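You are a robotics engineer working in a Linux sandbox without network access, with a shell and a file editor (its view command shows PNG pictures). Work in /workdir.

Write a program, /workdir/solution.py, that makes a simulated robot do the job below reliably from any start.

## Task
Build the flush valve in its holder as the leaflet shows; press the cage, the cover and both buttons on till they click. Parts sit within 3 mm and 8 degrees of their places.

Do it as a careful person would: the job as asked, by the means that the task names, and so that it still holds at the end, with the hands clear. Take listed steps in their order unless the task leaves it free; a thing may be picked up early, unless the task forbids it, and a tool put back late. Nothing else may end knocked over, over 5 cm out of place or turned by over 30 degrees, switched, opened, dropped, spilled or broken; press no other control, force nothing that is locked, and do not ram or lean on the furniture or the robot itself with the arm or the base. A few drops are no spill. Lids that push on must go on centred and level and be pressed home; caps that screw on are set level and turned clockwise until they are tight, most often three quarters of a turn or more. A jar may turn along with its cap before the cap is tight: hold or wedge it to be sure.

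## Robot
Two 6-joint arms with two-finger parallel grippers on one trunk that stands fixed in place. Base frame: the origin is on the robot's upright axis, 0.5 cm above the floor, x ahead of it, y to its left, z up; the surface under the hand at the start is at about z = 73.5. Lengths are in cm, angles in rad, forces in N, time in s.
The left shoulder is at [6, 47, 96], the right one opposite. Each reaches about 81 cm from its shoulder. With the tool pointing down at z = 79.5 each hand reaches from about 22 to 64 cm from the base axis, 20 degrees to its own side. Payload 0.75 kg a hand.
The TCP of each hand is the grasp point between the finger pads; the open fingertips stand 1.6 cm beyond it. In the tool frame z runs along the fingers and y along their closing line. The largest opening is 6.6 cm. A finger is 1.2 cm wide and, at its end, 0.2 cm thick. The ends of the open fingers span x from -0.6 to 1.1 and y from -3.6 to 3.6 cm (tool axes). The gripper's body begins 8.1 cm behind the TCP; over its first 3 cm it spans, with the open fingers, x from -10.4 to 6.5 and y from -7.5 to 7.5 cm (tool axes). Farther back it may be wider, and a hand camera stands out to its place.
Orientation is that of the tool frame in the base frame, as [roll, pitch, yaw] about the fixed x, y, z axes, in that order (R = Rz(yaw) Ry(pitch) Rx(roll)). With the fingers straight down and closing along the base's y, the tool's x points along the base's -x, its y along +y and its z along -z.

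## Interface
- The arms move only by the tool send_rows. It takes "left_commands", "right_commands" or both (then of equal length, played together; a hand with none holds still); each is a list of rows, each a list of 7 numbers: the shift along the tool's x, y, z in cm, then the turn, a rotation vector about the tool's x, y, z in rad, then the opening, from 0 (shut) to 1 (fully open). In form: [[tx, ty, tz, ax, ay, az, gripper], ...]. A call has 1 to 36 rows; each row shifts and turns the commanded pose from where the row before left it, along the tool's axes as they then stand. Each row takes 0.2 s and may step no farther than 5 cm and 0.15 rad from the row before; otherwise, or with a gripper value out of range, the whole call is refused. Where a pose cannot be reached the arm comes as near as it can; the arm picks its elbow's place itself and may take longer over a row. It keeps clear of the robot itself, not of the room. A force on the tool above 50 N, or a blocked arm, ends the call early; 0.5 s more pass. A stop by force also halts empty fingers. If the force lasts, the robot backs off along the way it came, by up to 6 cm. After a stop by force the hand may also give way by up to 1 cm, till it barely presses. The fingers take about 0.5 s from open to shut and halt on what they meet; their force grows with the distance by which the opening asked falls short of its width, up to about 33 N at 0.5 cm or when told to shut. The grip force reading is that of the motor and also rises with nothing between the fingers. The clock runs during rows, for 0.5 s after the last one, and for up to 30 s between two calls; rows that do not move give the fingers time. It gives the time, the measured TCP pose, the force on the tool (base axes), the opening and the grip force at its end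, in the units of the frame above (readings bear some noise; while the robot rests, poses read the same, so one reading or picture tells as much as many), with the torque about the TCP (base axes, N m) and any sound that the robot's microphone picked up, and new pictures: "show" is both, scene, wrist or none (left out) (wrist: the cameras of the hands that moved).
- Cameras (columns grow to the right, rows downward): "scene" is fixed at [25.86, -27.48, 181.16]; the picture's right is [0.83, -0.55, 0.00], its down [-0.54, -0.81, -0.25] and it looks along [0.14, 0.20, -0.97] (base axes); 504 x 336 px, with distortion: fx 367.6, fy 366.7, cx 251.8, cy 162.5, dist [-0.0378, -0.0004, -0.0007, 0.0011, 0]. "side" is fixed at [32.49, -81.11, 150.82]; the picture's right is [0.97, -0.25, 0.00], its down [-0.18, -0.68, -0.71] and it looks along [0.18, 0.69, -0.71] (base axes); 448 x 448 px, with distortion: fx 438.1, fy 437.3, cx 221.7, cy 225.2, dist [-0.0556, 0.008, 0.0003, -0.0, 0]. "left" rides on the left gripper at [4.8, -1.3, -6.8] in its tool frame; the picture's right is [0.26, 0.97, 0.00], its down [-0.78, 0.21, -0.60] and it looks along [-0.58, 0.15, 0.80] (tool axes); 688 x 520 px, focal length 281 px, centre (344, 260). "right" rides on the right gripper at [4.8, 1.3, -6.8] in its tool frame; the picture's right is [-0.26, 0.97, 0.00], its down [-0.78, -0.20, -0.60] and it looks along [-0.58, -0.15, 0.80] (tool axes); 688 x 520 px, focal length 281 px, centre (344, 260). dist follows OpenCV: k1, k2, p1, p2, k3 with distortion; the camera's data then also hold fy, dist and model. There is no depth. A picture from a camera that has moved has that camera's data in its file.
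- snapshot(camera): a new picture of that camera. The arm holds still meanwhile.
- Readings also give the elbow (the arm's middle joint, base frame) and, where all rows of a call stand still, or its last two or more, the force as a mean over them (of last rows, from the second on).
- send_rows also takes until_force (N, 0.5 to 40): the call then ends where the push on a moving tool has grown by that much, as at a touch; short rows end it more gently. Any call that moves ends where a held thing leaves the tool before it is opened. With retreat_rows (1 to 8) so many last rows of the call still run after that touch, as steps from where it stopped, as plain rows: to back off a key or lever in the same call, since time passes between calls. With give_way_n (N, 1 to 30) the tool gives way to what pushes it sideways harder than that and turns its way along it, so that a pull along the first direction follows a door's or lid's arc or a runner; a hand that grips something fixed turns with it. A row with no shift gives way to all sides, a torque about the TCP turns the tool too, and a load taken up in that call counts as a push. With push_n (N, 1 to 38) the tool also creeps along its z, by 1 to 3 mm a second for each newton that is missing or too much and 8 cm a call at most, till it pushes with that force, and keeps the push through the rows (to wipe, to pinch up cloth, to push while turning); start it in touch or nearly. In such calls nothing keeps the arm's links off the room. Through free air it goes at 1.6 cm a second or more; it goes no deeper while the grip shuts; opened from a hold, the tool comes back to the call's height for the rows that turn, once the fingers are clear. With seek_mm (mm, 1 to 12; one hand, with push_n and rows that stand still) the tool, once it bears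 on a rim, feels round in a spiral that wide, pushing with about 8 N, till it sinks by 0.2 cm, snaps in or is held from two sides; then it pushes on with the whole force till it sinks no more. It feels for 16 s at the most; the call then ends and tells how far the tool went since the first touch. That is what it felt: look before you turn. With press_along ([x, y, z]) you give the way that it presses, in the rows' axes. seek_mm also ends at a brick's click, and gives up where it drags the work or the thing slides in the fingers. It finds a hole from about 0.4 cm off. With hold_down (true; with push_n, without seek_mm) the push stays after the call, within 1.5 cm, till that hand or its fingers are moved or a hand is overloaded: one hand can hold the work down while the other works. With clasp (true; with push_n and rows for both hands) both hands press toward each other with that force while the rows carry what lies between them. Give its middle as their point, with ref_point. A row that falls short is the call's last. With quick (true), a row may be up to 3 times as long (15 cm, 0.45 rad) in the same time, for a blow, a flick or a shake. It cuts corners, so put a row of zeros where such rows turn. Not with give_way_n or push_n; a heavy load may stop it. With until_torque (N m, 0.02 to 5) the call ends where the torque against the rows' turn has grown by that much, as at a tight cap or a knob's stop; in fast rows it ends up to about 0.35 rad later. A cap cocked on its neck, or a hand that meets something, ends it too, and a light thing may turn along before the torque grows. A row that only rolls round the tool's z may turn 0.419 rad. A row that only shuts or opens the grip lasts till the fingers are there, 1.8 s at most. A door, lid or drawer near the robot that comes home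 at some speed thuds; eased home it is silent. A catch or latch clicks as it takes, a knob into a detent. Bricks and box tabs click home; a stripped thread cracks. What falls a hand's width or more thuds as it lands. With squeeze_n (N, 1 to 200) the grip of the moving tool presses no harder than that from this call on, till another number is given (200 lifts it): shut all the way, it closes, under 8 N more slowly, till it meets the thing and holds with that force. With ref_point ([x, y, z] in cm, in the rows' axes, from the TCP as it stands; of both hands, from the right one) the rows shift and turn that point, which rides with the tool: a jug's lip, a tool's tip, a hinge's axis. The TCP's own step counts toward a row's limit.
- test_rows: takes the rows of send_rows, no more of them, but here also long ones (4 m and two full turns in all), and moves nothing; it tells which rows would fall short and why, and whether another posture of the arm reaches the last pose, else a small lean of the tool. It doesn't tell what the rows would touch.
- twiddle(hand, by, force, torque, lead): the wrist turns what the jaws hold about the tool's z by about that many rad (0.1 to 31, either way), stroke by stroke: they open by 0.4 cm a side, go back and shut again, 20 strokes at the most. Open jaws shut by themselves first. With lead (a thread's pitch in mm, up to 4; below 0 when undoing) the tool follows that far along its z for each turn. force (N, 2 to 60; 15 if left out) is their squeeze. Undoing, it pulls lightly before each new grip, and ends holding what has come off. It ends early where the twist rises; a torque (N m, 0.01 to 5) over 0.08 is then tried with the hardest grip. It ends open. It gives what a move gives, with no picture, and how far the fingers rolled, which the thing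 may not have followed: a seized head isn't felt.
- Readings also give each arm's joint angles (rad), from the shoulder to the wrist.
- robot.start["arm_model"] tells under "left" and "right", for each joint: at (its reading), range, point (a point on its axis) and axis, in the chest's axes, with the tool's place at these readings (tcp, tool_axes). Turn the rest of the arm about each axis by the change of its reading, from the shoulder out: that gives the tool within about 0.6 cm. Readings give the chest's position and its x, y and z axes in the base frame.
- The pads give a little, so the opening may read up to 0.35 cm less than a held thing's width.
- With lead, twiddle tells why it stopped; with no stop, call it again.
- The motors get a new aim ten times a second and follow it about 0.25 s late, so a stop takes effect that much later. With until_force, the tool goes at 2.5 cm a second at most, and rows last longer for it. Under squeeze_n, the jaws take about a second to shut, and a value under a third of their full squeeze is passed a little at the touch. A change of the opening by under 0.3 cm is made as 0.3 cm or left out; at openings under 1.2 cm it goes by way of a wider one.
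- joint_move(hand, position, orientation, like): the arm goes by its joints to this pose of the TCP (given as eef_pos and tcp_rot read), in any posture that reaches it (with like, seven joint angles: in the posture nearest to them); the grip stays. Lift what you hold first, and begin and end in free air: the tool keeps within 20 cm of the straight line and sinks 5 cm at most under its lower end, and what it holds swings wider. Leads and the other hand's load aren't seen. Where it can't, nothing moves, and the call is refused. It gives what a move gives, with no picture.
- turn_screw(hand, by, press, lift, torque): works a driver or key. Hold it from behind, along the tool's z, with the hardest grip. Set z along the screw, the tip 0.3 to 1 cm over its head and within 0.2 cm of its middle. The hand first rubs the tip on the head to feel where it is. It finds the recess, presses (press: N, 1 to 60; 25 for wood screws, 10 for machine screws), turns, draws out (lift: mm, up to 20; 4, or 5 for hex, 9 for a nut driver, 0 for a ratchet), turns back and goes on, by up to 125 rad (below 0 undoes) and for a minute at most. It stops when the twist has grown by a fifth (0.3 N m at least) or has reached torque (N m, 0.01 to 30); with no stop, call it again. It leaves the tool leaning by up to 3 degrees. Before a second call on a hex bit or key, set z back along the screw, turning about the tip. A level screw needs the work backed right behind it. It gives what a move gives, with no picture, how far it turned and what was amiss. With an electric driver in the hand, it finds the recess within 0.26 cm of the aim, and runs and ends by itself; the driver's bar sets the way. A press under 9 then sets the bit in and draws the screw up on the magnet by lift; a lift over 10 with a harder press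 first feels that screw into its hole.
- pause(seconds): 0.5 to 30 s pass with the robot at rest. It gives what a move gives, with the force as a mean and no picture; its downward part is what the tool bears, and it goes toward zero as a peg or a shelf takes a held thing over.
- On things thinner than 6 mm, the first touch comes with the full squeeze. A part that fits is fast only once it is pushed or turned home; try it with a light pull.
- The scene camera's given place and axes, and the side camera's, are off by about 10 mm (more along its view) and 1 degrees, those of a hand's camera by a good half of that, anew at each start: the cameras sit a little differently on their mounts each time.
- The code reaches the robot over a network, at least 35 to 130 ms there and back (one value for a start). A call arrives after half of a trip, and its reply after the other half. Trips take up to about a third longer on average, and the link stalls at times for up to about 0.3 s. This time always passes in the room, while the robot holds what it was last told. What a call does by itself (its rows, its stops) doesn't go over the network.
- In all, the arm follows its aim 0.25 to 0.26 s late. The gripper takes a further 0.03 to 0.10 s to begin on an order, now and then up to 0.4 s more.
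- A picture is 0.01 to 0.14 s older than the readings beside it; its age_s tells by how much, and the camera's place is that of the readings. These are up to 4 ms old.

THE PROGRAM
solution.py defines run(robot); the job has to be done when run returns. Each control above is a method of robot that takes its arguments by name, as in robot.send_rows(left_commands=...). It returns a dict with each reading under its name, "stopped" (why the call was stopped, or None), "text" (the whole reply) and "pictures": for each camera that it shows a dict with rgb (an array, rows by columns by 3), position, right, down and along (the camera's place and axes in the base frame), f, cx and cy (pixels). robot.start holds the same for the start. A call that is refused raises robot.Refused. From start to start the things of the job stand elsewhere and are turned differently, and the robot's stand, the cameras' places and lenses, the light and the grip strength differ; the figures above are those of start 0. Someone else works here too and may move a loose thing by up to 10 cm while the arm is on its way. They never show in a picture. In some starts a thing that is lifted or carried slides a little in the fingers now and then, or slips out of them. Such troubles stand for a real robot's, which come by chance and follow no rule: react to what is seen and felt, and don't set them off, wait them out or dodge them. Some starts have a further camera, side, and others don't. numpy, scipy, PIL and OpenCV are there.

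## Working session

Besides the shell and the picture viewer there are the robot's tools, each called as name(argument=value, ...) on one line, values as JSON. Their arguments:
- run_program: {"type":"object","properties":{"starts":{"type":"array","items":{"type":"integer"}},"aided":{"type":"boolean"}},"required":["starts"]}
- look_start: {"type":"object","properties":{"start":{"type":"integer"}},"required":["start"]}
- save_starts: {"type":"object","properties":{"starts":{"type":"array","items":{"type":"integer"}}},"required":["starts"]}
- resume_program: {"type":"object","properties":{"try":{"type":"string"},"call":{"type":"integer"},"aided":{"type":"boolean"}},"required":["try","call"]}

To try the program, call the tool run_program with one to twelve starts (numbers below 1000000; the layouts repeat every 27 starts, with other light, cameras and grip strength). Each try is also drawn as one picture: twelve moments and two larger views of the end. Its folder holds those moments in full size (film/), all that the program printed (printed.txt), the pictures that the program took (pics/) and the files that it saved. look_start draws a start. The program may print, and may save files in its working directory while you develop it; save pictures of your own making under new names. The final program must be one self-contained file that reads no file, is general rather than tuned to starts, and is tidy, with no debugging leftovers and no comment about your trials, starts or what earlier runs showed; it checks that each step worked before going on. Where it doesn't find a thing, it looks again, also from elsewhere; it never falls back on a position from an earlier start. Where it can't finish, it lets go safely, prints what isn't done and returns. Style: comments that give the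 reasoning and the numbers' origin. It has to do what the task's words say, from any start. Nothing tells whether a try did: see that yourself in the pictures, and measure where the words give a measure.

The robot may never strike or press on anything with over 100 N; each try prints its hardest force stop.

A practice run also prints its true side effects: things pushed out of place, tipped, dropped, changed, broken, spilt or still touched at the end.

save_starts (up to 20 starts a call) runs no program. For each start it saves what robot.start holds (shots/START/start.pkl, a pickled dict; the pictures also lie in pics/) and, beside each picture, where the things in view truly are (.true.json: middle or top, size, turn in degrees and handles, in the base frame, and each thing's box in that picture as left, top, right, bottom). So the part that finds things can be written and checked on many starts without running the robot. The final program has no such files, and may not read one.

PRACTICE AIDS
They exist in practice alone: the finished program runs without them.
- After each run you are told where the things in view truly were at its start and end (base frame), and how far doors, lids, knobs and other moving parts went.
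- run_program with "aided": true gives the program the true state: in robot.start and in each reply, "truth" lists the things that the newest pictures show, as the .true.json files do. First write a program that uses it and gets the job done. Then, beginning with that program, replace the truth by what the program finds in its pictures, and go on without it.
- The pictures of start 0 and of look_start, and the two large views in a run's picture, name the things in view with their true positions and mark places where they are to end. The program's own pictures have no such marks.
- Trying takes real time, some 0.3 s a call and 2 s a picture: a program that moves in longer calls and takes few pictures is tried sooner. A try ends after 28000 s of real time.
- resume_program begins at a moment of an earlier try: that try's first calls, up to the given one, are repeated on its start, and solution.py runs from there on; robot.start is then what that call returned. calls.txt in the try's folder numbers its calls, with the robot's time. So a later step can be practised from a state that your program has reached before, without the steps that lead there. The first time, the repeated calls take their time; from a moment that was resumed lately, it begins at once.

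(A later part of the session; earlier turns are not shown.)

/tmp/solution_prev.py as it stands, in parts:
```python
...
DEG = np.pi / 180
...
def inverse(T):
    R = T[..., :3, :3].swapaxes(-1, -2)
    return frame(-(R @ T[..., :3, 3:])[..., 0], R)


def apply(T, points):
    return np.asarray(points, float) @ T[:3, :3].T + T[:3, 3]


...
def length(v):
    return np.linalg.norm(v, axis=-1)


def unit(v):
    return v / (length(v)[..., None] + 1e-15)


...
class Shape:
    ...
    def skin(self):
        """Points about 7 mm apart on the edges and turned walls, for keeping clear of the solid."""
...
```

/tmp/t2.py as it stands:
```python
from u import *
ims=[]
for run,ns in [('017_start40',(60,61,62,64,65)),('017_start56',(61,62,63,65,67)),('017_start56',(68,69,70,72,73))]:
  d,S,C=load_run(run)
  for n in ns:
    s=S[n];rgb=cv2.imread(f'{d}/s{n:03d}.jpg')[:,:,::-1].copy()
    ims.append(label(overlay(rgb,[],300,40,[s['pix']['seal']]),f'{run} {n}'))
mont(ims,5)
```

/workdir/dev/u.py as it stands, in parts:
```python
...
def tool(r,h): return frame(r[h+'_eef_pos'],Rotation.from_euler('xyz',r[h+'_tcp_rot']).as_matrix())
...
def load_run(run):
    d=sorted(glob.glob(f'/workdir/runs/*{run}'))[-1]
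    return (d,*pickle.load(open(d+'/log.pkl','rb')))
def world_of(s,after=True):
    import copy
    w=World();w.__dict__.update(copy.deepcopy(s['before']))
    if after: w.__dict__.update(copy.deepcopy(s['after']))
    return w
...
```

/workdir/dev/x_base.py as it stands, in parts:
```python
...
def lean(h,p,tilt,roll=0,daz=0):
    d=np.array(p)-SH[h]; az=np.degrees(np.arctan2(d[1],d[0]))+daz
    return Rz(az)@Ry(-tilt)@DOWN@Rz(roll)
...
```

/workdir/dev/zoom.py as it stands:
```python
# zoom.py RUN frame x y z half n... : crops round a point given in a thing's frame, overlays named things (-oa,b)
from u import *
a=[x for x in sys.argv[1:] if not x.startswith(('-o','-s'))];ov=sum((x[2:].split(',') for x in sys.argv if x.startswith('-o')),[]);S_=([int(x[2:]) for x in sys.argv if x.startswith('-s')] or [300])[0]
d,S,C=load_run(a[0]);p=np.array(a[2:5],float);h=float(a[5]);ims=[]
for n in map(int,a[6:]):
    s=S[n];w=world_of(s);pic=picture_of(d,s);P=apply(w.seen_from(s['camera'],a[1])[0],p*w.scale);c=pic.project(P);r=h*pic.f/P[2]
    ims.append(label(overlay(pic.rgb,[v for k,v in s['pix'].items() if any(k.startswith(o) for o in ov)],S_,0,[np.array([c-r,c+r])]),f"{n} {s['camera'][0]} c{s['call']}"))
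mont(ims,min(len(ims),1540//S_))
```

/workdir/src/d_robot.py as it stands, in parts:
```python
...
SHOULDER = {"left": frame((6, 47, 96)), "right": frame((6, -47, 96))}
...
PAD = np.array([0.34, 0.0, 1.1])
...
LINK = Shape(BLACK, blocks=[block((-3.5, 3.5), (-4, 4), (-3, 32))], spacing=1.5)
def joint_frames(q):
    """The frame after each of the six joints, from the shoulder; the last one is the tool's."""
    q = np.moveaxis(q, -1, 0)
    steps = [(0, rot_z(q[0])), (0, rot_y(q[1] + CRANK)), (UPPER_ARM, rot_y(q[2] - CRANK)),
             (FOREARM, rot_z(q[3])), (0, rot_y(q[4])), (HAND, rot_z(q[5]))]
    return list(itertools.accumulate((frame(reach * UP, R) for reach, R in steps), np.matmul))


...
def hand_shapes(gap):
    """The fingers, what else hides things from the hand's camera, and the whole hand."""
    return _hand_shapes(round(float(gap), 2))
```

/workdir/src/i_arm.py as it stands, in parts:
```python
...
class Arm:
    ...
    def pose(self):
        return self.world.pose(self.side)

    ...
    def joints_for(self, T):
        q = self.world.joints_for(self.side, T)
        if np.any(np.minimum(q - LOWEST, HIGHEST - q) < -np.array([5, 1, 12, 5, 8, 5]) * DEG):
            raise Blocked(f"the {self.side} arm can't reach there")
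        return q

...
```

run_program(starts=[81,82,83,84,86,87,88,89,90,91,92,94], aided=true)

```text
start 81: the program ran to its end; ended at 1020 s after 727 calls; force stops 0; side effects: none; picture: runs/020_start81/film.png
truly, at the start (base frame, cm): tank gasket middle [37.9, 27.3, 74.0], turned -77.0 degrees; valve seat middle [33.5, -11.0, 79.5], turned -29.0 degrees; valve seal middle [21.2, 15.6, 74.1], turned -152.0 degrees; lift tube middle [48.9, 18.6, 77.3], turned -138.0 degrees; green float middle [43.7, 4.5, 74.5], turned -172.0 degrees; blue float middle [61.9, 26.2, 74.9], turned -7.0 degrees; overflow pipe middle [66.4, -23.4, 79.7], turned -99.0 degrees; overflow funnel middle [39.2, -47.0, 74.9], turned 74.0 degrees; valve cage middle [49.4, -49.3, 76.1], turned -70.0 degrees; top cover middle [45.5, -27.5, 74.7], turned -150.0 degrees; big button middle [46.3, -39.6, 74.2], turned -172.0 degrees; small button middle [40.7, -20.0, 74.2], turned 1.0 degrees
truly, at the end (base frame, cm): tank gasket middle [49.2, -7.6, 77.5], turned -7.0 degrees; valve seat middle [49.4, -9.6, 81.7], turned -84.0 degrees; valve seal middle [49.3, -7.7, 79.6], turned -42.0 degrees; lift tube middle [49.2, -7.7, 83.2], turned -110.0 degrees; green float middle [49.3, -7.6, 81.7], turned -103.0 degrees; blue float middle [49.3, -7.7, 84.1], turned 33.0 degrees; overflow pipe middle [49.8, -12.9, 84.6], turned -6.0 degrees; overflow funnel middle [49.8, -12.8, 91.0], turned 17.0 degrees; valve cage middle [49.2, -7.6, 83.1], turned 141.0 degrees; top cover middle [49.5, -9.7, 88.2], turned -84.0 degrees; big button middle [49.1, -6.7, 89.4], turned 96.0 degrees; small button middle [49.4, -8.9, 89.4], turned 98.0 degrees
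small button: it has turned too far in the fingers
The valve is built.
727 sim 1020.40 real 2524.73 pictures 264

start 82: the program ran to its end; ended at 682 s after 538 calls; force stops 0; side effects: none; picture: runs/020_start82/film.png
truly, at the start (base frame, cm): tank gasket middle [31.3, 3.4, 74.2], turned 46.0 degrees; valve seat middle [43.9, 18.5, 79.5], turned -127.0 degrees; valve seal middle [35.4, 40.4, 74.3], turned -32.0 degrees; lift tube middle [54.9, 20.1, 77.3], turned -83.0 degrees; green float middle [32.7, -7.8, 74.7], turned 17.0 degrees; blue float middle [47.7, 31.8, 75.1], turned -3.0 degrees; overflow pipe middle [44.4, -26.9, 79.7], turned -77.0 degrees; overflow funnel middle [48.5, -19.3, 75.1], turned 148.0 degrees; valve cage middle [56.7, -0.9, 76.3], turned 2.0 degrees; top cover middle [62.3, -13.5, 74.9], turned -71.0 degrees; big button middle [52.6, -40.2, 74.4], turned -23.0 degrees; small button middle [56.3, -28.0, 74.4], turned -168.0 degrees
truly, at the end (base frame, cm): tank gasket middle [47.8, -0.2, 77.5], turned 2.0 degrees; valve seat middle [47.9, -2.1, 81.6], turned -88.0 degrees; valve seal middle [47.8, -0.3, 79.6], turned -127.0 degrees; lift tube middle [47.8, -0.2, 83.1], turned -63.0 degrees; green float middle [47.8, -0.3, 81.6], turned 95.0 degrees; blue float middle [47.7, -0.2, 84.0], turned -59.0 degrees; overflow pipe middle [48.0, -5.2, 84.4], turned -66.0 degrees; overflow funnel middle [48.0, -5.2, 90.6], turned 68.0 degrees; valve cage middle [47.8, -0.2, 83.0], turned 137.0 degrees; top cover middle [47.9, -2.2, 87.9], turned -87.0 degrees; big button middle [47.7, 0.7, 89.0], turned 92.0 degrees; small button middle [47.9, -1.5, 89.0], turned -88.0 degrees
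The valve is built.
538 sim 682.20 real 1457.44 pictures 210

start 83: the program ran to its end; ended at 830 s after 594 calls; force stops 0; side effects: none; picture: runs/020_start83/film.png
truly, at the start (base frame, cm): tank gasket middle [31.3, -4.9, 74.1], turned 113.0 degrees; valve seat middle [34.1, 13.8, 79.3], turned -169.0 degrees; valve seal middle [57.3, -4.7, 74.2], turned -164.0 degrees; lift tube middle [44.3, 4.8, 77.2], turned 63.0 degrees; green float middle [39.0, -10.7, 74.6], turned 158.0 degrees; blue float middle [55.4, 5.5, 75.0], turned -127.0 degrees; overflow pipe middle [48.6, -30.4, 79.5], turned -84.0 degrees; overflow funnel middle [55.1, -27.7, 75.0], turned 38.0 degrees; valve cage middle [58.0, -39.7, 76.1], turned 155.0 degrees; top cover middle [52.8, -17.7, 74.8], turned 104.0 degrees; big button middle [65.2, -48.2, 74.3], turned 107.0 degrees; small button middle [34.4, -35.0, 74.3], turned 62.0 degrees
truly, at the end (base frame, cm): tank gasket middle [49.2, -4.3, 77.4], turned -163.0 degrees; valve seat middle [49.1, -6.2, 81.4], turned -93.0 degrees; valve seal middle [49.2, -4.4, 79.4], turned -131.0 degrees; lift tube middle [49.2, -4.4, 82.9], turned -58.0 degrees; green float middle [49.2, -4.4, 81.4], turned 158.0 degrees; blue float middle [49.1, -4.4, 83.7], turned -127.0 degrees; overflow pipe middle [48.8, -9.3, 84.2], turned -65.0 degrees; overflow funnel middle [48.8, -9.3, 90.3], turned 97.0 degrees; valve cage middle [49.2, -4.3, 82.8], turned -49.0 degrees; top cover middle [49.1, -6.4, 87.7], turned -93.0 degrees; big button middle [49.2, -3.4, 88.8], turned -94.0 degrees; small button middle [49.1, -5.6, 88.8], turned 89.0 degrees
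The valve is built.
594 sim 829.70 real 1684.49 pictures 221

start 84: the program ran to its end; ended at 401 s after 283 calls; force stops 0; side effects: none; picture: runs/020_start84/film.png
truly, at the start (base frame, cm): tank gasket middle [58.5, 19.2, 74.5], turned -105.0 degrees; valve seat middle [35.0, 3.9, 79.7], turned 108.0 degrees; valve seal middle [55.6, -9.9, 74.6], turned -169.0 degrees; lift tube middle [50.6, 32.3, 77.6], turned 90.0 degrees; green float middle [56.8, 45.1, 75.0], turned -175.0 degrees; blue float middle [47.8, 46.5, 75.4], turned 110.0 degrees; overflow pipe middle [45.7, -10.8, 79.9], turned -65.0 degrees; overflow funnel middle [34.5, -22.3, 75.4], turned -174.0 degrees; valve cage middle [62.7, 3.3, 76.5], turned -167.0 degrees; top cover middle [60.7, -34.8, 75.1], turned 111.0 degrees; big button middle [40.6, -7.5, 74.7], turned -137.0 degrees; small button middle [64.3, -5.0, 74.7], turned -6.0 degrees
truly, at the end (base frame, cm): tank gasket middle [53.7, 7.5, 77.8], turned -163.0 degrees; valve seat middle [53.6, 5.6, 81.8], turned -96.0 degrees; valve seal middle [53.8, 7.5, 79.8], turned 147.0 degrees; lift tube middle [53.8, 7.5, 83.3], turned -2.0 degrees; green float middle [53.8, 7.5, 81.8], turned 43.0 degrees; blue float middle [53.8, 7.5, 84.1], turned 8.0 degrees; overflow pipe middle [45.7, -10.8, 79.9], turned -65.0 degrees; overflow funnel middle [34.5, -22.3, 75.4], turned -174.0 degrees; valve cage middle [66.7, 2.9, 76.5], turned -19.0 degrees; top cover middle [60.7, -34.8, 75.1], turned 111.0 degrees; big button middle [40.6, -7.5, 74.7], turned -137.0 degrees; small button middle [64.3, -5.0, 74.7], turned -6.0 degrees
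cage: the right arm fell short (stopped in row 8 (right hand): the held thing left the tool; the commanded pose is now the measured one)
cage: no grip reaches it
cage: no grip reaches it
cage: no grip reaches it
cage: no grip reaches it
cage: no grip reaches it
cage: no grip reaches it
cage: no grip reaches it
cage: no grip reaches it
Not fitted: cage, pipe, cover, funnel, big button, small button
283 sim 400.70 real 711.50 pictures 123

start 86: the program ran to its end; ended at 557 s after 351 calls; force stops 0; side effects: none; picture: runs/020_start86/film.png
truly, at the start (base frame, cm): tank gasket middle [56.8, 21.6, 74.7], turned 14.0 degrees; valve seat middle [32.3, 39.0, 80.1], turned 69.0 degrees; valve seal middle [55.7, 52.3, 74.8], turned 98.0 degrees; lift tube middle [50.4, 30.4, 77.9], turned 2.0 degrees; green float middle [57.5, 6.6, 75.2], turned -32.0 degrees; blue float middle [39.9, 24.8, 75.6], turned -47.0 degrees; overflow pipe middle [66.3, -11.6, 80.2], turned -102.0 degrees; overflow funnel middle [49.7, -32.9, 75.6], turned -31.0 degrees; valve cage middle [48.9, -14.2, 76.8], turned 20.0 degrees; top cover middle [25.1, -0.9, 75.4], turned -21.0 degrees; big button middle [45.8, -3.5, 74.9], turned -134.0 degrees; small button middle [63.7, -3.6, 74.9], turned 124.0 degrees; valve leaflet middle [76.9, 21.4, 86.8], turned -92.0 degrees
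truly, at the end (base frame, cm): tank gasket middle [47.1, 14.7, 76.6], turned -1.0 degrees; valve seat middle [53.2, 24.4, 75.9], turned 176.0 degrees; valve seal middle [55.0, 23.9, 76.4], turned -116.0 degrees; lift tube middle [50.4, 30.4, 77.9], turned 2.0 degrees; green float middle [57.5, 6.6, 75.2], turned -32.0 degrees; blue float middle [39.9, 24.8, 75.6], turned -47.0 degrees; overflow pipe middle [66.3, -11.6, 80.2], turned -102.0 degrees; overflow funnel middle [49.7, -32.9, 75.6], turned -31.0 degrees; valve cage middle [48.9, -14.2, 76.8], turned 20.0 degrees; top cover middle [25.1, -0.9, 75.4], turned -21.0 degrees; big button middle [45.8, -3.5, 74.9], turned -134.0 degrees; small button middle [63.7, -3.6, 74.9], turned 124.0 degrees
seal: the left arm can't reach there
seal: the left arm can't reach there
seal: the left arm can't reach there
seal: the left arm fell short (out of reach)
seal: the fingers missed it
seal: it is nowhere to be seen
Not fitted: seal, tube, green float, blue float, cage, pipe, cover, funnel, big button, small button
351 sim 556.60 real 1042.40 pictures 144

start 87: the program ran to its end; ended at 851 s after 636 calls; force stops 0; side effects: none; picture: runs/020_start87/film.png
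truly, at the start (base frame, cm): tank gasket middle [52.1, 10.6, 74.3], turned -83.0 degrees; valve seat middle [42.9, 29.8, 79.5], turned -5.0 degrees; valve seal middle [59.5, 33.1, 74.4], turned 74.0 degrees; lift tube middle [41.7, 1.2, 77.4], turned 75.0 degrees; green float middle [58.2, -21.7, 74.8], turned -49.0 degrees; blue float middle [66.6, 30.4, 75.2], turned 135.0 degrees; overflow pipe middle [47.4, -34.6, 79.7], turned -87.0 degrees; overflow funnel middle [32.8, -22.4, 75.2], turned 50.0 degrees; valve cage middle [64.0, -33.1, 76.3], turned 144.0 degrees; top cover middle [27.1, -31.5, 75.0], turned 96.0 degrees; big button middle [45.4, -44.2, 74.5], turned -164.0 degrees; small button middle [38.9, -16.4, 74.5], turned -166.0 degrees
truly, at the end (base frame, cm): tank gasket middle [49.9, -4.3, 77.6], turned -142.0 degrees; valve seat middle [49.7, -6.2, 81.6], turned -95.0 degrees; valve seal middle [49.8, -4.3, 79.8], turned 137.0 degrees; lift tube middle [49.8, -4.3, 83.1], turned 107.0 degrees; green float middle [49.8, -4.3, 81.7], turned -102.0 degrees; blue float middle [49.8, -4.4, 84.0], turned 29.0 degrees; overflow pipe middle [49.4, -9.2, 84.4], turned -74.0 degrees; overflow funnel middle [49.4, -9.2, 90.4], turned -23.0 degrees; valve cage middle [49.8, -4.3, 82.9], turned -49.0 degrees; top cover middle [49.6, -6.3, 87.8], turned -95.0 degrees; big button middle [49.9, -3.4, 88.9], turned -95.0 degrees; small button middle [49.7, -5.6, 88.9], turned -94.0 degrees
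seal: the right arm fell short (out of reach)
seal: the left arm fell short (out of reach)
seal: the left arm can't reach there
seal: the left arm fell short (out of reach)
The valve is built.
636 sim 851.30 real 1825.15 pictures 227

start 88: the program ran to its end; ended at 296 s after 183 calls; force stops 0; side effects: none; picture: runs/020_start88/film.png
truly, at the start (base frame, cm): tank gasket middle [27.8, 3.5, 74.2], turned 164.0 degrees; valve seat middle [47.8, 27.7, 79.6], turned 72.0 degrees; valve seal middle [42.5, -13.9, 74.3], turned -110.0 degrees; lift tube middle [37.2, 41.6, 77.4], turned -145.0 degrees; green float middle [66.9, 28.4, 74.7], turned -149.0 degrees; blue float middle [37.3, 9.9, 75.1], turned -1.0 degrees; overflow pipe middle [49.4, -11.8, 79.8], turned -54.0 degrees; overflow funnel middle [54.5, -41.4, 75.1], turned 122.0 degrees; valve cage middle [57.8, -10.2, 76.3], turned 116.0 degrees; top cover middle [31.4, -28.0, 74.9], turned -37.0 degrees; big button middle [38.8, -1.1, 74.4], turned -130.0 degrees; small button middle [48.5, -17.0, 74.4], turned 5.0 degrees
truly, at the end (base frame, cm): tank gasket middle [48.3, 2.5, 77.6], turned -74.0 degrees; valve seat middle [48.3, 0.5, 81.8], turned -89.0 degrees; valve seal middle [48.3, 2.4, 87.5], turned -5.0 degrees; lift tube middle [37.2, 41.6, 77.4], turned -145.0 degrees; green float middle [66.9, 28.4, 74.7], turned -149.0 degrees; blue float middle [37.3, 9.9, 75.1], turned -1.0 degrees; overflow pipe middle [49.4, -11.8, 79.8], turned -54.0 degrees; overflow funnel middle [54.5, -41.4, 75.1], turned 122.0 degrees; valve cage middle [57.8, -10.2, 76.3], turned 116.0 degrees; top cover middle [31.4, -28.0, 74.9], turned -37.0 degrees; big button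 middle [38.8, -1.1, 74.4], turned -130.0 degrees; small button middle [48.5, -17.0, 74.4], turned 5.0 degrees
seat: the left arm fell short (stopped in row 13 (left hand): the held thing left the tool; the commanded pose is now the measured one)
seal: it has turned too far in the fingers
seal: the right arm fell short (out of reach)
seal: the left arm fell short (out of reach)
seal: the right arm fell short (out of reach)
seal: the left arm fell short (out of reach)
seal: the right arm fell short (out of reach)
seal: the right arm fell short (out of reach)
seal: the left arm fell short (out of reach)
seal: the right arm fell short (out of reach)
Not fitted: seal, tube, green float, blue float, cage, pipe, cover, funnel, big button, small button
183 sim 295.70 real 467.82 pictures 86

start 89: the program ran to its end; ended at 717 s after 530 calls; force stops 0; side effects: none; picture: runs/020_start89/film.png
truly, at the start (base frame, cm): tank gasket middle [30.6, -2.2, 75.1], turned 46.0 degrees; valve seat middle [42.3, 3.5, 80.2], turned -93.0 degrees; valve seal middle [43.5, 29.1, 75.2], turned 126.0 degrees; lift tube middle [50.1, 26.2, 78.1], turned 167.0 degrees; green float middle [56.9, 20.2, 75.6], turned 12.0 degrees; blue float middle [70.4, 34.0, 76.0], turned 29.0 degrees; overflow pipe middle [46.6, -27.9, 80.4], turned -117.0 degrees; overflow funnel middle [63.8, -5.2, 76.0], turned 139.0 degrees; valve cage middle [58.2, -16.0, 77.1], turned 125.0 degrees; top cover middle [63.5, -38.7, 75.7], turned -73.0 degrees; big button middle [43.4, -15.0, 75.3], turned 46.0 degrees; small button middle [39.2, -8.0, 75.3], turned -40.0 degrees
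truly, at the end (base frame, cm): tank gasket middle [49.8, 1.4, 78.3], turned 0.0 degrees; valve seat middle [49.9, -0.4, 82.2], turned -85.0 degrees; valve seal middle [49.7, 1.4, 80.3], turned 126.0 degrees; lift tube middle [49.7, 1.4, 83.6], turned 80.0 degrees; green float middle [49.7, 1.4, 82.2], turned -45.0 degrees; blue float middle [49.7, 1.4, 84.4], turned -9.0 degrees; overflow pipe middle [50.1, -3.4, 84.9], turned -111.0 degrees; overflow funnel middle [50.1, -3.4, 90.8], turned 162.0 degrees; valve cage middle [49.7, 1.4, 83.5], turned -129.0 degrees; top cover middle [49.9, -0.5, 88.2], turned -84.0 degrees; big button middle [49.6, 2.3, 89.3], turned -84.0 degrees; small button middle [49.8, 0.2, 89.3], turned -84.0 degrees
The valve is built.
530 sim 716.60 real 1551.16 pictures 202

start 90: the program ran to its end; ended at 827 s after 638 calls; force stops 0; side effects: none; picture: runs/020_start90/film.png
truly, at the start (base frame, cm): tank gasket middle [33.7, 2.5, 73.5], turned -141.0 degrees; valve seat middle [39.9, 18.3, 78.7], turned 88.0 degrees; valve seal middle [61.4, 11.1, 73.6], turned -33.0 degrees; lift tube middle [54.1, 32.6, 76.6], turned -2.0 degrees; green float middle [64.7, 41.3, 74.0], turned -57.0 degrees; blue float middle [63.2, 25.0, 74.4], turned 10.0 degrees; overflow pipe middle [51.6, -22.9, 78.9], turned -92.0 degrees; overflow funnel middle [27.2, -12.1, 74.4], turned 110.0 degrees; valve cage middle [53.0, -14.2, 75.5], turned 35.0 degrees; top cover middle [45.0, -14.3, 74.1], turned -83.0 degrees; big button middle [43.6, 7.6, 73.7], turned -15.0 degrees; small button middle [62.5, -11.1, 73.7], turned -115.0 degrees
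truly, at the end (base frame, cm): tank gasket middle [52.9, 3.5, 76.8], turned 155.0 degrees; valve seat middle [52.9, 1.6, 80.9], turned -89.0 degrees; valve seal middle [52.9, 3.5, 78.9], turned -56.0 degrees; lift tube middle [52.9, 3.5, 82.3], turned -92.0 degrees; green float middle [52.9, 3.5, 80.9], turned -139.0 degrees; blue float middle [52.9, 3.5, 83.2], turned -36.0 degrees; overflow pipe middle [53.0, -1.5, 83.7], turned -97.0 degrees; overflow funnel middle [52.9, -1.5, 89.8], turned -160.0 degrees; valve cage middle [52.9, 3.5, 82.2], turned -134.0 degrees; top cover middle [52.9, 1.5, 87.2], turned -89.0 degrees; big button middle [52.9, 4.4, 88.3], turned -89.0 degrees; small button middle [52.9, 2.2, 88.3], turned 90.0 degrees
The valve is built.
638 sim 826.70 real 1744.02 pictures 239

start 91: the program ran to its end; ended at 1589 s after 1247 calls; force stops 0; side effects: none; picture: runs/020_start91/film.png
truly, at the start (base frame, cm): tank gasket middle [53.1, 17.9, 74.8], turned -178.0 degrees; valve seat middle [34.2, 15.4, 80.3], turned -152.0 degrees; valve seal middle [63.0, 36.0, 74.9], turned -24.0 degrees; lift tube middle [49.6, 28.6, 78.1], turned 56.0 degrees; green float middle [36.1, 5.4, 75.3], turned 43.0 degrees; blue float middle [40.4, 26.9, 75.7], turned 168.0 degrees; overflow pipe middle [45.0, -24.7, 80.5], turned -119.0 degrees; overflow funnel middle [58.9, 0.7, 75.7], turned -168.0 degrees; valve cage middle [62.6, -12.7, 76.9], turned 158.0 degrees; top cover middle [53.3, -27.4, 75.4], turned -90.0 degrees; big button middle [47.8, -12.9, 75.0], turned -34.0 degrees; small button middle [53.9, -13.7, 75.0], turned -74.0 degrees
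truly, at the end (base frame, cm): 
big button: the right arm fell short (stopped in row 36 (right hand): the held thing left the tool; the commanded pose is now the measured one)
big button: no grip reaches it
big button: it doesn't go in
big button: it doesn't go in
big button: it doesn't go in
big button: it doesn't go in
big button: it doesn't go in
big button: it doesn't go in
big button: it doesn't go in
Not fitted: big button, small button
1247 sim 1588.90 real 3338.37 pictures 411

start 92: the program ran to its end; ended at 759 s after 561 calls; force stops 0; side effects: none; picture: runs/020_start92/film.png
truly, at the start (base frame, cm): tank gasket middle [35.0, 3.4, 73.6], turned 116.0 degrees; valve seat middle [57.1, 27.5, 78.9], turned 19.0 degrees; valve seal middle [66.8, 10.7, 73.7], turned 119.0 degrees; lift tube middle [45.7, 29.1, 76.7], turned 147.0 degrees; green float middle [59.7, 41.5, 74.1], turned 62.0 degrees; blue float middle [43.8, 39.3, 74.5], turned 100.0 degrees; overflow pipe middle [57.7, -12.4, 79.1], turned -102.0 degrees; overflow funnel middle [53.6, -6.2, 74.5], turned 2.0 degrees; valve cage middle [44.4, -10.2, 75.7], turned 74.0 degrees; top cover middle [48.4, -20.4, 74.3], turned -6.0 degrees; big button middle [58.9, -17.5, 73.8], turned 74.0 degrees; small button middle [67.9, -34.8, 73.8], turned 62.0 degrees
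truly, at the end (base frame, cm): tank gasket middle [48.9, 10.3, 76.9], turned 120.0 degrees; valve seat middle [49.1, 8.3, 81.0], turned -86.0 degrees; valve seal middle [49.0, 10.2, 79.0], turned 38.0 degrees; lift tube middle [49.0, 10.2, 82.4], turned 141.0 degrees; green float middle [48.9, 10.2, 81.0], turned 22.0 degrees; blue float middle [48.9, 10.2, 83.3], turned -17.0 degrees; overflow pipe middle [49.4, 5.2, 83.8], turned -99.0 degrees; overflow funnel middle [49.4, 5.3, 89.9], turned 23.0 degrees; valve cage middle [49.0, 10.2, 82.3], turned 55.0 degrees; top cover middle [49.1, 8.2, 87.2], turned -86.0 degrees; big button middle [48.9, 11.1, 88.4], turned -85.0 degrees; small button middle [49.1, 9.0, 88.4], turned 94.0 degrees
The valve is built.
561 sim 759.30 real 1529.81 pictures 217

start 94: the program ran to its end; ended at 307 s after 189 calls; force stops 0; side effects: none; picture: runs/020_start94/film.png
truly, at the start (base frame, cm): tank gasket middle [54.4, 18.9, 73.8], turned 29.0 degrees; valve seat middle [39.9, 37.8, 79.0], turned 147.0 degrees; valve seal middle [35.5, 22.0, 73.9], turned -23.0 degrees; lift tube middle [60.3, 6.4, 76.9], turned -16.0 degrees; green float middle [64.6, 32.9, 74.3], turned 117.0 degrees; blue float middle [63.9, 19.7, 74.7], turned -8.0 degrees; overflow pipe middle [41.9, -17.0, 79.2], turned -124.0 degrees; overflow funnel middle [47.8, -28.3, 74.7], turned -160.0 degrees; valve cage middle [55.9, -3.2, 75.8], turned -25.0 degrees; top cover middle [32.0, 6.0, 74.5], turned -63.0 degrees; big button middle [59.6, -17.3, 74.0], turned 98.0 degrees; small button middle [29.3, -4.6, 74.0], turned -154.0 degrees
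truly, at the end (base frame, cm): tank gasket middle [48.0, 5.4, 77.1], turned 20.0 degrees; valve seat middle [48.0, 3.5, 81.1], turned -93.0 degrees; valve seal middle [48.1, 5.4, 86.5], turned 1.0 degrees; lift tube middle [60.3, 6.4, 76.9], turned -16.0 degrees; green float middle [64.6, 32.9, 74.3], turned 117.0 degrees; blue float middle [63.9, 19.7, 74.7], turned -8.0 degrees; overflow pipe middle [41.9, -17.0, 79.2], turned -124.0 degrees; overflow funnel middle [47.8, -28.3, 74.7], turned -160.0 degrees; valve cage middle [55.9, -3.2, 75.8], turned -25.0 degrees; top cover middle [32.0, 6.0, 74.5], turned -63.0 degrees; big button middle [59.6, -17.3, 74.0], turned 98.0 degrees; small button middle [29.3, -4.6, 74.0], turned -154.0 degrees
seal: it has turned too far in the fingers
seal: the right arm fell short (out of reach)
seal: it is nowhere to be seen
Not fitted: seal, tube, green float, blue float, cage, pipe, cover, funnel, big button, small button
189 sim 307.20 real 477.33 pictures 99
```

```bash
cd /workdir && dev/tr '020_start8[678]' seal | cut -c1-1500; dev/tr '020_start94' seal | cut -c1-900; cat > dev/oor.py <<'E'
from u import *
import re
for run in sys.argv[1:]:
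    d,S,C=load_run(run);k=0
    for n,f,kw,r in C:
        if 'out of reach' in r.get('text','') and k<3:
            k+=1;side='left' if 'left_commands' in kw else 'right'
            print(run,n,side,len(kw[side+'_commands']),[l[:260] for l in r['text'].split('\n') if 'out of reach' in l],np.array(r[side+'_joint angles']))
E
dev/py dev/oor.py 020_start86 020_start87 020_start88 020_start94
```

```text
start86 @88 plan:left 45 s0 1.68 4.68 L(1.5,-0.3,109;1°) 97 92 L(-0.1,-0.6,92;1°) 82 82 80p4 80p4 L(0.9,0.9,80;0°) 80~2 78p7 74p13 72p15 72p18 120:refit in hand 0.67 1.23 L(3.,0.9,76;7°) 125:placed 8.9 8.5 0.4 0.1 75.5 7.5 2. -0.1 plan:left 80 s0 1.50 2.78 L(0.6,0.9,76;9°) 75 75p7 73p14 72p19 72p20 L(-0.2,-0.2,74;3°) 74 74p7 74p14 72p21 65p27 56p27 48p26 43p26 35p27 27p27 21p27 20p28 20p28 160:refit in hand 0.42 1.27 L(-0.8,0.5,21;6°) 161:SETBACK seal the left arm can't reach there 165:placed 4.9 7.9 -0.3 -0.1 21.9 4.3 2.1 -0.1 plan:left 80 s0 1.56 2.91 174:refit in hand 0.44 0.67 176:refit in hand 0.43 0.03 L(-0.7,-0.2,21;4°) 20 19p7 19p13 18p20 15p20 15p20 185:refit in hand 0.30 0.74 L(-0.1,-0.,18;3°) 18 18p7 18p14 17p21 17p28 17p28 194:refit in hand 0.30 0.69 L(-0.6,0.2,18;3°) 18 18p7 18p14 18p21 18p28 17p35 17p36 204:refit in hand 0.30 0.80 L(-0.8,0.4,18;4°) 18 18p7 17p14 17p21 17p28 16p35 16p36 214:refit in hand 0.30 0.77 L(-0.3,0.,17;5°) 219:placed 6.3 8.4 0.3 0.2 16.6 2.6 1.4 -0. plan:left 80 s0 1.62 3.01 228:refit in hand 0.29 0.51 230:refit in hand 0.29 0.63 L(0.1,-0.6,17;5°) 16 16p7 16p14 14p20 237:refit in hand 0.31 1.09 L(-0.6,0.4,17;3°) 17 17p7 17p14 16p21 16p28 16p28 246:refit in hand 0.33 1.45 L(-0.,0.2,17;5°) 17 248:SETBACK seal the left arm can't reach there 252:placed 6.2 8.4 -0.1 0.8 16.5 3.4 1.2 -0. plan:left 80 s0 1.71 2.93 263:refit in hand 0.23 1.68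 265:refit in hand 0.22 0.69 L(0.,1.2,16;4°) 16 15p7 14p13 13p20 13p20 273:refit in hand 0.22 1.03 L(-0.6,
start87 @94 plan:left 45 s0 1.69 4.79 106:refit in hand 0.46 0.79 L(-4.5,-5.1,116;5°) 106 95~2 82~3 111:refit in hand 0.45 0.30 L(2.6,2.4,82;1°) 79~2 79p4 L(0.1,-1.2,79;1°) 79 76p7 76p9 72p16 70p18 L(-0.7,-2.6,71;7°) 130:placed 8.4 8.2 -0.2 -0.5 70.1 -7.5 0.7 0. plan:left 80 s0 1.74 3.28 141:SETBACK seal the right arm fell short (out of reach) 143:SETBACK seal the left arm fell short (out of reach) plan:left 80 s0 1.72 3.27 L(0.2,-0.5,70;6°) 70~3 70p7 67p14 61p17 54p18 46p18 41p18 33p19 26p19 20p19 10p20 8p18 8p20 L(0.,0.4,8;3°) 8 8p7 175:SETBACK seal the left arm can't reach there 176:SETBACK seal the left arm fell short (out of reach) plan:left 80 s0 1.85 3.31 L(0.2,0.4,7;2°) 8 6p7 5p13~2 3p18 2p20 1p20 L(-0.5,-0.5,4;1°) 4 4p5 3p9 3p14 3p18 2p22 1p23 1p26 1p28 L(-0.,-0.7,2;1°) 214:placed 7.5 8.6 -0.1 0.1 1.6 -1. -1. -0.
start88 @101 plan:right 45 s0 1.69 4.71 L(0.1,-3.5,114;2°) 106~2 99 93 L(-1.3,-0.2,93;1°) 83 83 82p4 L(0.,-2.4,83;5°) 83~3 82p7~2 81p14 78p18 78p18 133:refit in hand 0.66 2.35 L(1.4,-1.3,80;31°) 134:SETBACK seal it has turned too far in the fingers 138:placed 6.9 7.5 0.2 -0.7 79.9 -11.2 -29.2 -2.9 plan:left 80 s0 1.52 2.76 148:SETBACK seal the right arm fell short (out of reach) 150:SETBACK seal the left arm fell short (out of reach) plan:left 80 s0 1.55 2.77 162:SETBACK seal the right arm fell short (out of reach) 164:SETBACK seal the left arm fell short (out of reach) plan:left 80 s0 1.47 2.77 165:SETBACK seal the right arm fell short (out of reach) plan:left 80 s0 1.47 2.77 177:SETBACK seal the right arm fell short (out of reach) 179:SETBACK seal the left arm fell short (out of reach) plan:left 80 s0 1.50 2.78 180:SETBACK seal the right arm fell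 short (out of reach)
start94 @87 plan:left 45 s0 1.92 4.70 98:refit in hand 0.40 0.33 L(3.2,0.6,112;3°) 105 98 90 103:refit in hand 0.39 0.57 L(0.6,-0.5,90;1°) 80 78p3 77p4~2 113:refit in hand 0.56 1.74 L(-0.3,-1.,78;16°) 77 77p7 75p14 75p18 120:refit in hand 0.70 1.53 L(1.6,-0.7,77;33°) 121:SETBACK seal it has turned too far in the fingers 125:placed 7.9 7.6 0.8 0.3 76.3 25.7 -15.6 3.6 plan:left 80 s0 1.60 3.07 136:SETBACK seal the right arm fell short (out of reach) 140:choose 2.7 2.2 2. 3.7 4.3 3.8 3.9 4.6 3.3 3.5 3.2 3.3 3.2 3. 140:choose 3.4 3. 2.2 2.7 2.5 2. 2.5 3.4 3.4 2.8 2.5 2.4 3.4 3.2 140:placed 1.7 4.3 3.6 -16.3 71.7 33.7 14.6 -4.5
020_start86 289 left 1 ["left hand out of reach, approached as far as the arm can: row 1 (row 1: the arm can't take that pose from this posture; short by 0.0 cm and 0.087 rad)"] [ 0.35  1.18  0.    0.93  1.35  1.64 -2.17]
020_start87 141 right 21 ['right hand out of reach, approached as far as the arm can: row 19 (row 19: the arm would meet the other arm; short by 0.4 cm and 0.0 rad)'] [ 1.22  0.28  0.    1.82 -0.93  0.73  1.58]
020_start87 143 left 8 ['left hand out of reach, approached as far as the arm can: row 1 (row 1: the arm would meet the other arm; short by 0.3 cm and 0.0 rad)'] [ 1.12  1.09  0.    1.03 -1.78  1.14  2.23]
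020_start87 176 left 1 ['left hand out of reach, approached as far as the arm can: row 1 (row 1: joint 2 at its end (1 is at the shoulder); short by 0.0 cm and 0.07 rad)'] [ 0.58  1.21  0.    0.94  1.74  1.09 -2.15]
020_start88 148 right 24 ['right hand out of reach, approached as far as the arm can: row 21 (row 21: the arm would meet the other arm; short by 1.2 cm and 0.017 rad)'] [ 1.14  0.35  0.    1.6  -0.77  0.72  1.33]
020_start88 150 left 8 ['left hand out of reach, approached as far as the arm can: row 2 (row 2: the arm would meet the other arm; short by 0.7 cm and 0.0 rad)'] [ 1.09  0.83  0.    1.41 -1.74  1.05  1.71]
020_start88 162 right 27 ['right hand out of reach, approached as far as the arm can: row 24 (row 24: the arm would meet the other arm; short by 3.1 cm and 0.052 rad)'] [ 1.25  0.49  0.    1.23 -0.73  1.02  1.5 ]
020_start94 136 right 24 ['right hand out of reach, approached as far as the arm can: row 23 (row 23: the arm would meet the other arm; short by 3.0 cm and 0.052 rad)'] [ 1.17  0.53  0.    1.32 -0.81  0.72  1.26]
```

```bash
cd /workdir && cat > /tmp/t.py <<'E'
from u import *
for run in sorted(glob.glob('/workdir/runs/0[12]*/log.pkl')):
    if run.split('/')[-2]<'015': continue
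    S,C=pickle.load(open(run,'rb'))
    for n,f,kw,r in C:
        if 'meet the other arm' in r.get('text',''):
            F={}
            for h in SHOULDER:
                q=joints_for(inverse(SHOULDER[h])@tool(r,h));F[h]=SHOULDER[h]@np.array(joint_frames(q))
            H=hand_shapes(6.6)[2];o=[]
            for a,b in (('left','right'),('right','left')):
                for nm,sh,k in (('hand',H,5),('fore',LINK,2)):
                    P=apply(F[a][k],sh.skin)
                    for nm2,sh2,k2 in (('hand',H,5),('fore',LINK,2)):
                        Q=apply(F[b][k2],sh2.skin);D=length(P[:,None]-Q);i,j=np.unravel_index(D.argmin(),D.shape)
                        if a=='left': o.append((round(D.min(),1),nm,sh.skin[i].round(),nm2,sh2.skin[j].round()))
            print(run.split('/')[-2],n,*sorted(o,key=lambda t:t[0])[:2])
E
dev/py /tmp/t.py | sed 's/np.float64//g;s/array//g'; sed -i "s/for run in (.*):/for run in sys.argv[1:]:/" /tmp/t2.py 2>/dev/null; cat > dev/lean.py <<'E'
from u import *
for d in sorted(glob.glob('/workdir/runs/'+sys.argv[1])):
    S,C=pickle.load(open(d+'/log.pkl','rb'));o=[]
    for s in S:
        a=s['after']
        if a['parent']['seal'] in SHOULDER and not s['camera'].startswith(a['parent']['seal']):
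            w=world_of(s);side=a['parent']['seal'];T=w.pose(side);G=w.pose('seat');P=w.pose('seal')
            up=G[:3,2];fw=unit(T[:3,2]-up*(T[:3,2]@up));sd=np.cross(up,fw)
            cp=apply(T,(0.836,0,1.6))-P[:3,3];pad=apply(T,PAD)-G[:3,3]
            tilt=np.arccos(-T[:3,2]@up)/DEG;h=apply(inverse(G),P[:3,3])[2]-(3.27+8.4)*w.scale
            if -2<h<0.1 and tilt<70: o.append(f"d{-h:.1f} t{tilt:.0f} lean({P[:3,2]@fw/DEG:.0f},{P[:3,2]@sd/DEG:.0f}) corner({(cp-P[:3,2]*(cp@P[:3,2]))@fw:.2f},{cp@P[:3,2]:.2f}) pad{pad@fw:.2f} |")
    print(d[-11:],*o[:3])
E
dev/py dev/lean.py '0[12][890]_*' | tail -25
```

```text
020_start87 141 ((0.8), 'fore', ([-4.,  4., 28.]), 'hand', ([0., 3., 2.])) ((1.6), 'hand', ([ -4.,  -4., -15.]), 'hand', ([ 0., -3.,  2.]))
020_start87 143 ((0.8), 'fore', ([-4.,  4., 28.]), 'hand', ([0., 3., 2.])) ((1.6), 'hand', ([ -4.,  -4., -15.]), 'hand', ([ 0., -3.,  2.]))
020_start88 148 ((0.3), 'hand', ([ -4.,   1., -14.]), 'hand', ([1., 4., 1.])) ((1.2), 'fore', ([-4.,  4., 30.]), 'hand', ([ 1.,  5., -2.]))
020_start88 150 ((0.2), 'hand', ([ -4.,   1., -14.]), 'hand', ([1., 4., 1.])) ((1.1), 'fore', ([-4.,  4., 30.]), 'hand', ([ 1.,  5., -2.]))
020_start88 162 ((0.5), 'hand', ([ -6.,  -2., -14.]), 'hand', ([ 0., -3.,  2.])) ((1.1), 'fore', ([-4., -4., 21.]), 'hand', ([ 4.,  8., -9.]))
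020_start88 164 ((0.3), 'fore', ([-4., -4., 22.]), 'hand', ([ 4.,  8., -9.])) ((0.7), 'hand', ([ -4.,   3., -22.]), 'hand', ([ 1.,  6., -2.]))
020_start88 165 ((0.3), 'fore', ([-4., -4., 22.]), 'hand', ([ 4.,  8., -9.])) ((0.7), 'hand', ([ -4.,   3., -22.]), 'hand', ([ 1.,  6., -2.]))
020_start88 177 ((0.2), 'hand', ([ -4.,   2., -14.]), 'hand', ([ 1.,  5., -1.])) ((1.4), 'fore', ([-4.,  4., 27.]), 'hand', ([ 2.,  6., -4.]))
020_start88 179 ((0.2), 'hand', ([ -4.,   2., -14.]), 'hand', ([ 1.,  5., -1.])) ((1.0), 'fore', ([-4.,  4., 27.]), 'hand', ([ 2.,  6., -4.]))
020_start88 180 ((0.2), 'hand', ([ -4.,   2., -14.]), 'hand', ([ 1.,  5., -1.])) ((1.0), 'fore', ([-4.,  4., 27.]), 'hand', ([ 2.,  6., -4.]))
020_start94 136 ((0.4), 'hand', ([-11.,   2., -11.]), 'hand', ([ 2., -5., -3.])) ((2.6), 'fore', ([-4.,  4., 16.]), 'hand', ([ 3.,  8., -8.]))Traceback (most recent call last):
  File "/workdir/dev/lean.py", line 6, in <module>
    if a['parent']['seal'] in SHOULDER and not s['camera'].startswith(a['parent']['seal']):
       ~~~~~~~~~~~^^^^^^^^
KeyError: 'seal'
```

```bash
cd /workdir && sed -i "s/if a\['parent'\]\['seal'\] in SHOULDER/if a['parent'].get('seal') in SHOULDER/" dev/lean.py && (dev/py dev/lean.py '018_*'; dev/py dev/lean.py '019_*'; dev/py dev/lean.py '020_*') | cut -c1-190
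```

```text
018_start31 d0.2 t28 lean(2,1) corner(-0.06,0.93) pad0.20 | d0.8 t31 lean(-13,1) corner(-0.17,0.34) pad0.03 | d0.9 t18 lean(-12,-0) corner(-0.16,0.30) pad0.14 |
018_start35 d0.4 t35 lean(3,-1) corner(-0.12,0.39) pad0.08 |
018_start39 d0.5 t40 lean(-0,-0) corner(-0.01,0.38) pad0.10 |
018_start54
018_start56 d0.3 t35 lean(7,2) corner(-0.06,0.45) pad0.19 |
018_start60 d1.0 t40 lean(-2,-0) corner(-0.03,0.42) pad0.03 |
018_start63 d0.2 t30 lean(3,0) corner(0.04,0.56) pad0.35 | d1.0 t35 lean(8,-2) corner(0.10,0.40) pad0.25 | d1.2 t45 lean(4,-1) corner(0.09,0.37) pad0.14 |
018_start64 d0.7 t26 lean(8,0) corner(-0.11,0.47) pad0.15 |
019_start31 d0.4 t45 lean(5,-0) corner(0.11,0.38) pad0.10 | d0.8 t45 lean(6,-1) corner(0.13,0.39) pad0.16 |
019_start35 d0.4 t45 lean(-0,-0) corner(0.15,0.38) pad0.17 |
019_start54 d0.6 t46 lean(0,0) corner(0.11,0.87) pad0.12 |
019_start58 d0.4 t46 lean(-1,0) corner(0.10,0.44) pad0.12 | d0.7 t46 lean(15,-1) corner(0.25,0.41) pad0.32 |
019_start63 d0.4 t46 lean(-2,-1) corner(0.03,0.58) pad0.05 | d0.7 t46 lean(15,-1) corner(0.16,0.39) pad0.19 | d0.7 t64 lean(18,-1) corner(0.50,0.46) pad0.34 |
020_start81 d0.7 t45 lean(-2,0) corner(-0.06,0.44) pad-0.11 |
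020_start82 d0.7 t44 lean(1,2) corner(0.05,0.43) pad0.07 |
020_start83 d0.4 t45 lean(0,-2) corner(-0.09,0.75) pad-0.08 |
020_start84 d0.6 t46 lean(-6,-4) corner(0.02,0.59) pad-0.05 |
020_start86 d0.4 t45 lean(0,-0) corner(0.14,0.67) pad0.13 | d0.8 t45 lean(7,-2) corner(0.14,0.40) pad0.25 |
020_start87 d0.2 t42 lean(-0,-1) corner(-0.06,0.53) pad0.05 | d1.0 t47 lean(-7,0) corner(-0.11,0.47) pad-0.10 |
020_start88 d0.2 t45 lean(-5,0) corner(-0.01,0.40) pad-0.07 | d0.5 t46 lean(-29,-0) corner(-0.08,0.33) pad-0.15 |
020_start89 d0.5 t45 lean(-1,-1) corner(-0.00,0.38) pad0.05 |
020_start90 d0.5 t45 lean(-1,1) corner(0.20,0.42) pad0.19 |
020_start91 d0.6 t45 lean(0,-1) corner(0.17,0.51) pad0.20 |
020_start92 d0.3 t45 lean(-0,1) corner(0.04,0.41) pad0.00 |
020_start94 d0.3 t46 lean(16,-0) corner(0.15,0.40) pad0.33 | d0.4 t46 lean(31,-2) corner(0.20,0.44) pad0.36 |
```

```bash
cd /workdir && dev/tr 020_start91 big | cut -c1-1300; dev/tr 020_start88 seat | cut -c1-600;  dev/tr 020_start84 cage | cut -c1-500; dev/tr 020_start81 small | cut -c1-1400
```

```text
start91 @465 plan:right -10 s1 0.34 3.63 475:!! {'stopped': 'stopped in row 36 (right hand): the held thi 475:SETBACK big button the right arm fell short (stopped in row  plan:button left askew 0.00 -180.00 inf 1.55 484:SETBACK big button no grip reaches it plan:right 35 s0 0.35 2.21 L(3.3,0.4,35;1°) 27~2 16 L(-0.7,0.,16;0°) 8 8p4 L(0.,-1.1,8;0°) 18 8~3 L(-1.8,2.6,8;1°) 8~3 8p4~3 L(1.5,-1.4,8;1°) 14 L(1.4,0.6,14;0°) 8 8p4 L(0.5,0.2,8;1°) 8p6~2 8p13~2 8p20 8p22 L(1.3,-1.,8;1°) 11~3 L(-0.,3.,11;1°) 8 8p4 L(4.4,-1.,10;7°) 13 L(-2.1,1.2,12;1°) 9 9p4~3 L(1.6,-1.9,9;1°) 15 L(1.3,1.2,14;0°) 9 9p4~2 L(1.8,-2.,8;2°) 575:SETBACK big button it doesn't go in plan:right 35 s0 0.00 2.16 L(2.6,-0.8,35;0°) 27~2 16 L(0.1,0.9,16;1°) 8~3 8p3~3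 8p4 L(1.3,-0.8,8;1°) 14 L(1.1,0.8,14;1°) 8~3 8p4~3 L(1.4,-1.3,7;2°) 15 L(-1.,-1.3,16;1°) 8~2 8p4~2 L(2.,-1.4,7;3°) 16 L(-1.9,-1.9,16;3°) 8 8p4 L(1.2,0.2,9;1°) 8p6 9p13 8p20 8p26 L(1.4,0.5,8;2°) 15 L(-0.4,-1.5,15;2°) 8 8p4~2 L(3.3,-1.,12;4°) 15 L(-2.,-0.4,15;1°) 12 12p4 L(0.1,-0.5,9;1°) 9p6 9p13~2 9p20~2 9p27~2 9p34~2 9p34~3 L(2.6,0.3,8;1°) 683:SETBACK big button it doesn't go in plan:right 35 s0 0.00 2.21 L(3.4,-1.,37;1°) 28 19 9~3 L(-2.6,1.9,8;1°) 8 8p4 L(2.3,-1.6,7;0°) 10 L(-0.1,1.9,10;1°) 8~2 8p4~3 L(3.3,-0.8,7;3°) 15 L(-0.8,-0.3,15;2°) 8~3 8p4~2 L(2.3,-2.
start88 @50 plan:left 35 s0 0.01 0.00 61:!! {'stopped': 'stopped in row 13 (left hand): the held thin 61:SETBACK seat the left arm fell short (stopped in row 13 (lef plan:left 30 s0 0.00 0.00 L(1.8,3.2,48;1°) 38 29 L(-0.2,-0.5,29;0°) 16 L(-0.1,-0.5,15;0°) L(0.3,0.4,15;0°) 6 L(-0.2,0.8,5;0°) 1 L(0.3,0.9,0;0°) 101:placed 7.8 7.9 0.3 0.8 0.4 -0.1 -0. -0.5
start84 @251 plan:right 50 s0 4.39 2.46 260:!! {'stopped': 'stopped in row 8 (right hand): the held thin 260:SETBACK cage the right arm fell short (stopped in row 8 (rig plan:cage left askew 0.00 -180.00 inf 1.38 267:SETBACK cage no grip reaches it plan:cage left askew 0.00 -180.00 inf 1.38 269:SETBACK cage no grip reaches it plan:cage left askew 0.00 -180.00 inf 1.39 271:SETBACK cage no grip reaches it plan:cage left askew 0.00 -180.00 inf 1.39 273:SETBACK cage no grip reaches it plan:cage left
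start81 @547 plan:right 20 s0 0.14 2.58 L(1.7,-1.9,38;3°) 26 15 L(-1.6,0.5,15;1°) 2 L(1.5,0.4,2;4°) 3 2p4 1p9 1p12 1p16 1p19 1p20 L(0.3,-1.2,2;2°) 2 2p4~2 1p8 1p11 1p15 1p18 1p22 1p25 1p28 L(-0.1,-1.5,1;0°) 2~2 2p4 1p8 1p11 1p15 1p19 1p22 1p26 1p29 1p33 1p36 L(1.3,-2.5,1;2°) 3~2 2p4 1p8 1p9 1p13 1p16 1p19 1p23 1p26 1p30 1p33 1p36 L(1.2,-1.7,1;3°) 630:choose 7.3 7.3 7.1 7. 630:placed 5.8 7.7 -0.6 -0.2 0.2 1.6 9.7 0.8 plan:right 25 s0 3.60 2.42 L(1.5,0.2,1;9°) 2~2 2p4 2p8 2p12 2p16 2p20 L(3.,-0.,2;2°) 3~3 3p5~3 3p9~3 3p14~3 3p18~2 3p23~2 3p27~2 2p28~2 L(2.8,0.7,2;2°) 3~4 3p5~3 3p9~3 3p14~3 3p18~3 3p23~3 2p27~3 2p32~3 2p36~3 2p36~3 L(3.,1.1,2;2°) 3~3 3p5~3 2p9~3 2p13~4 2p17~3 2p22~3 2p26~4 2p30~3 2p34~3 2p36~3 L(3.3,0.8,2;3°) 692:SETBACK small button it has turned too far in the fingers 696:placed 5.4 7.9 1.6 0.1 -0.1 1.4 3. 0.1 plan:right 25 s0 4.42 2.42 L(3.,0.6,1;1°) 1~2 1p3~2 1p7~2 1p10~2 712:!! {'heard': 'snap'} -0p13~2 L(2.1,0.9,0;1°) 719:placed 5.9 7.5 1.1 -0. -0.4 1.5 0.9 1.8 @725
```

```bash
cd /workdir && W=120 dev/lg 020_start91 465 505 'settle|aim|error|sink' | head -40; grep -n '#' runs/020_start81/log.txt | awk -F: '{print $2}' | awk '$1>=560 && $1<=650{printf "%s%s%s ",$1,$2,$3}'
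```

```text
465 #184 r 12
465 placed [9.5 8.8] [0.8 -0.4 0.6 0.7 -0.1 0. ]
465 == big button
465 plan big button right tilt -10 stops 1 costs 0.34 3.63
468 #185 r 4
471 #186 r 3 big button:0.60/5.5
472 gap 3.38 expected 3.43 27.40
474 #187 r 3 big button:0.76/1.7
474 in hand change [0.6 -0.1 -1.1 -0.4 -4.1 -0.2] 3.38
474 travel room 1.45 1.58 4.00
475 !! {'stopped': 'stopped in row 36 (right hand): the held thing left the tool; the commanded pose is now the measured
475 SETBACK big button the right arm fell short (stopped in row 36 (right hand): the held thing left the tool; the comma
479 #188 r 8 big button:0.28/1.3
479 found [('big button', 1.14)] missing set() 0.83
479 plan big button left askew 0.00 tilt -180.00 inf 1.55
481 #189 r 11 green float:0.40/1.7
484 #190 l 8
484 confirm big button 179.73 0.75 big button 0.00 0.79
484 SETBACK big button no grip reaches it
484 plan big button right tilt 35 stops 0 costs 0.35 2.21
487 #191 r 7
491 #192 r 3
492 gap 3.38 expected 3.43 26.80
494 #193 r 4 big button:0.66/0.7
498 #194 r 3 big button:0.70/2.2
498 in hand change [0.1 -0.2 -2.5 -0.4 -0.5 -0.6] 3.38
499 #195 l 11 big button:0.75/1.3
502 #196 r 2 big button:0.68/0.5
503 #197 l 11 big button:0.79/1.5
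560#222r 561#223l 564#224r 565#225l 572#226r 573#227l 582#228r 583#229l 594#230r 595#231l 608#232r 609#233l 624#234r 625#235l 629#236l 630#237r 633#238r 636#239r 640#240r 642#241r 643#242l 
```

```bash
cd /workdir && dev/py dev/zoom.py 020_start91 "big button" 0 0 0.7 3 188 189 190 191 192 195 -s250; cp /tmp/a.png /tmp/b.png; dev/py dev/zoom.py 020_start81 cover 1.29 0 2 3 223 225 229 235 236 237 224 234 238 239 -s300; python3 -c "
import cv2,numpy as np
a,b=cv2.imread('/tmp/a.png'),cv2.imread('/tmp/b.png');cv2.imwrite('/tmp/a.png',np.vstack([b[:,:1500],a[:,:1500]]))"
```

```text
(no output)
```

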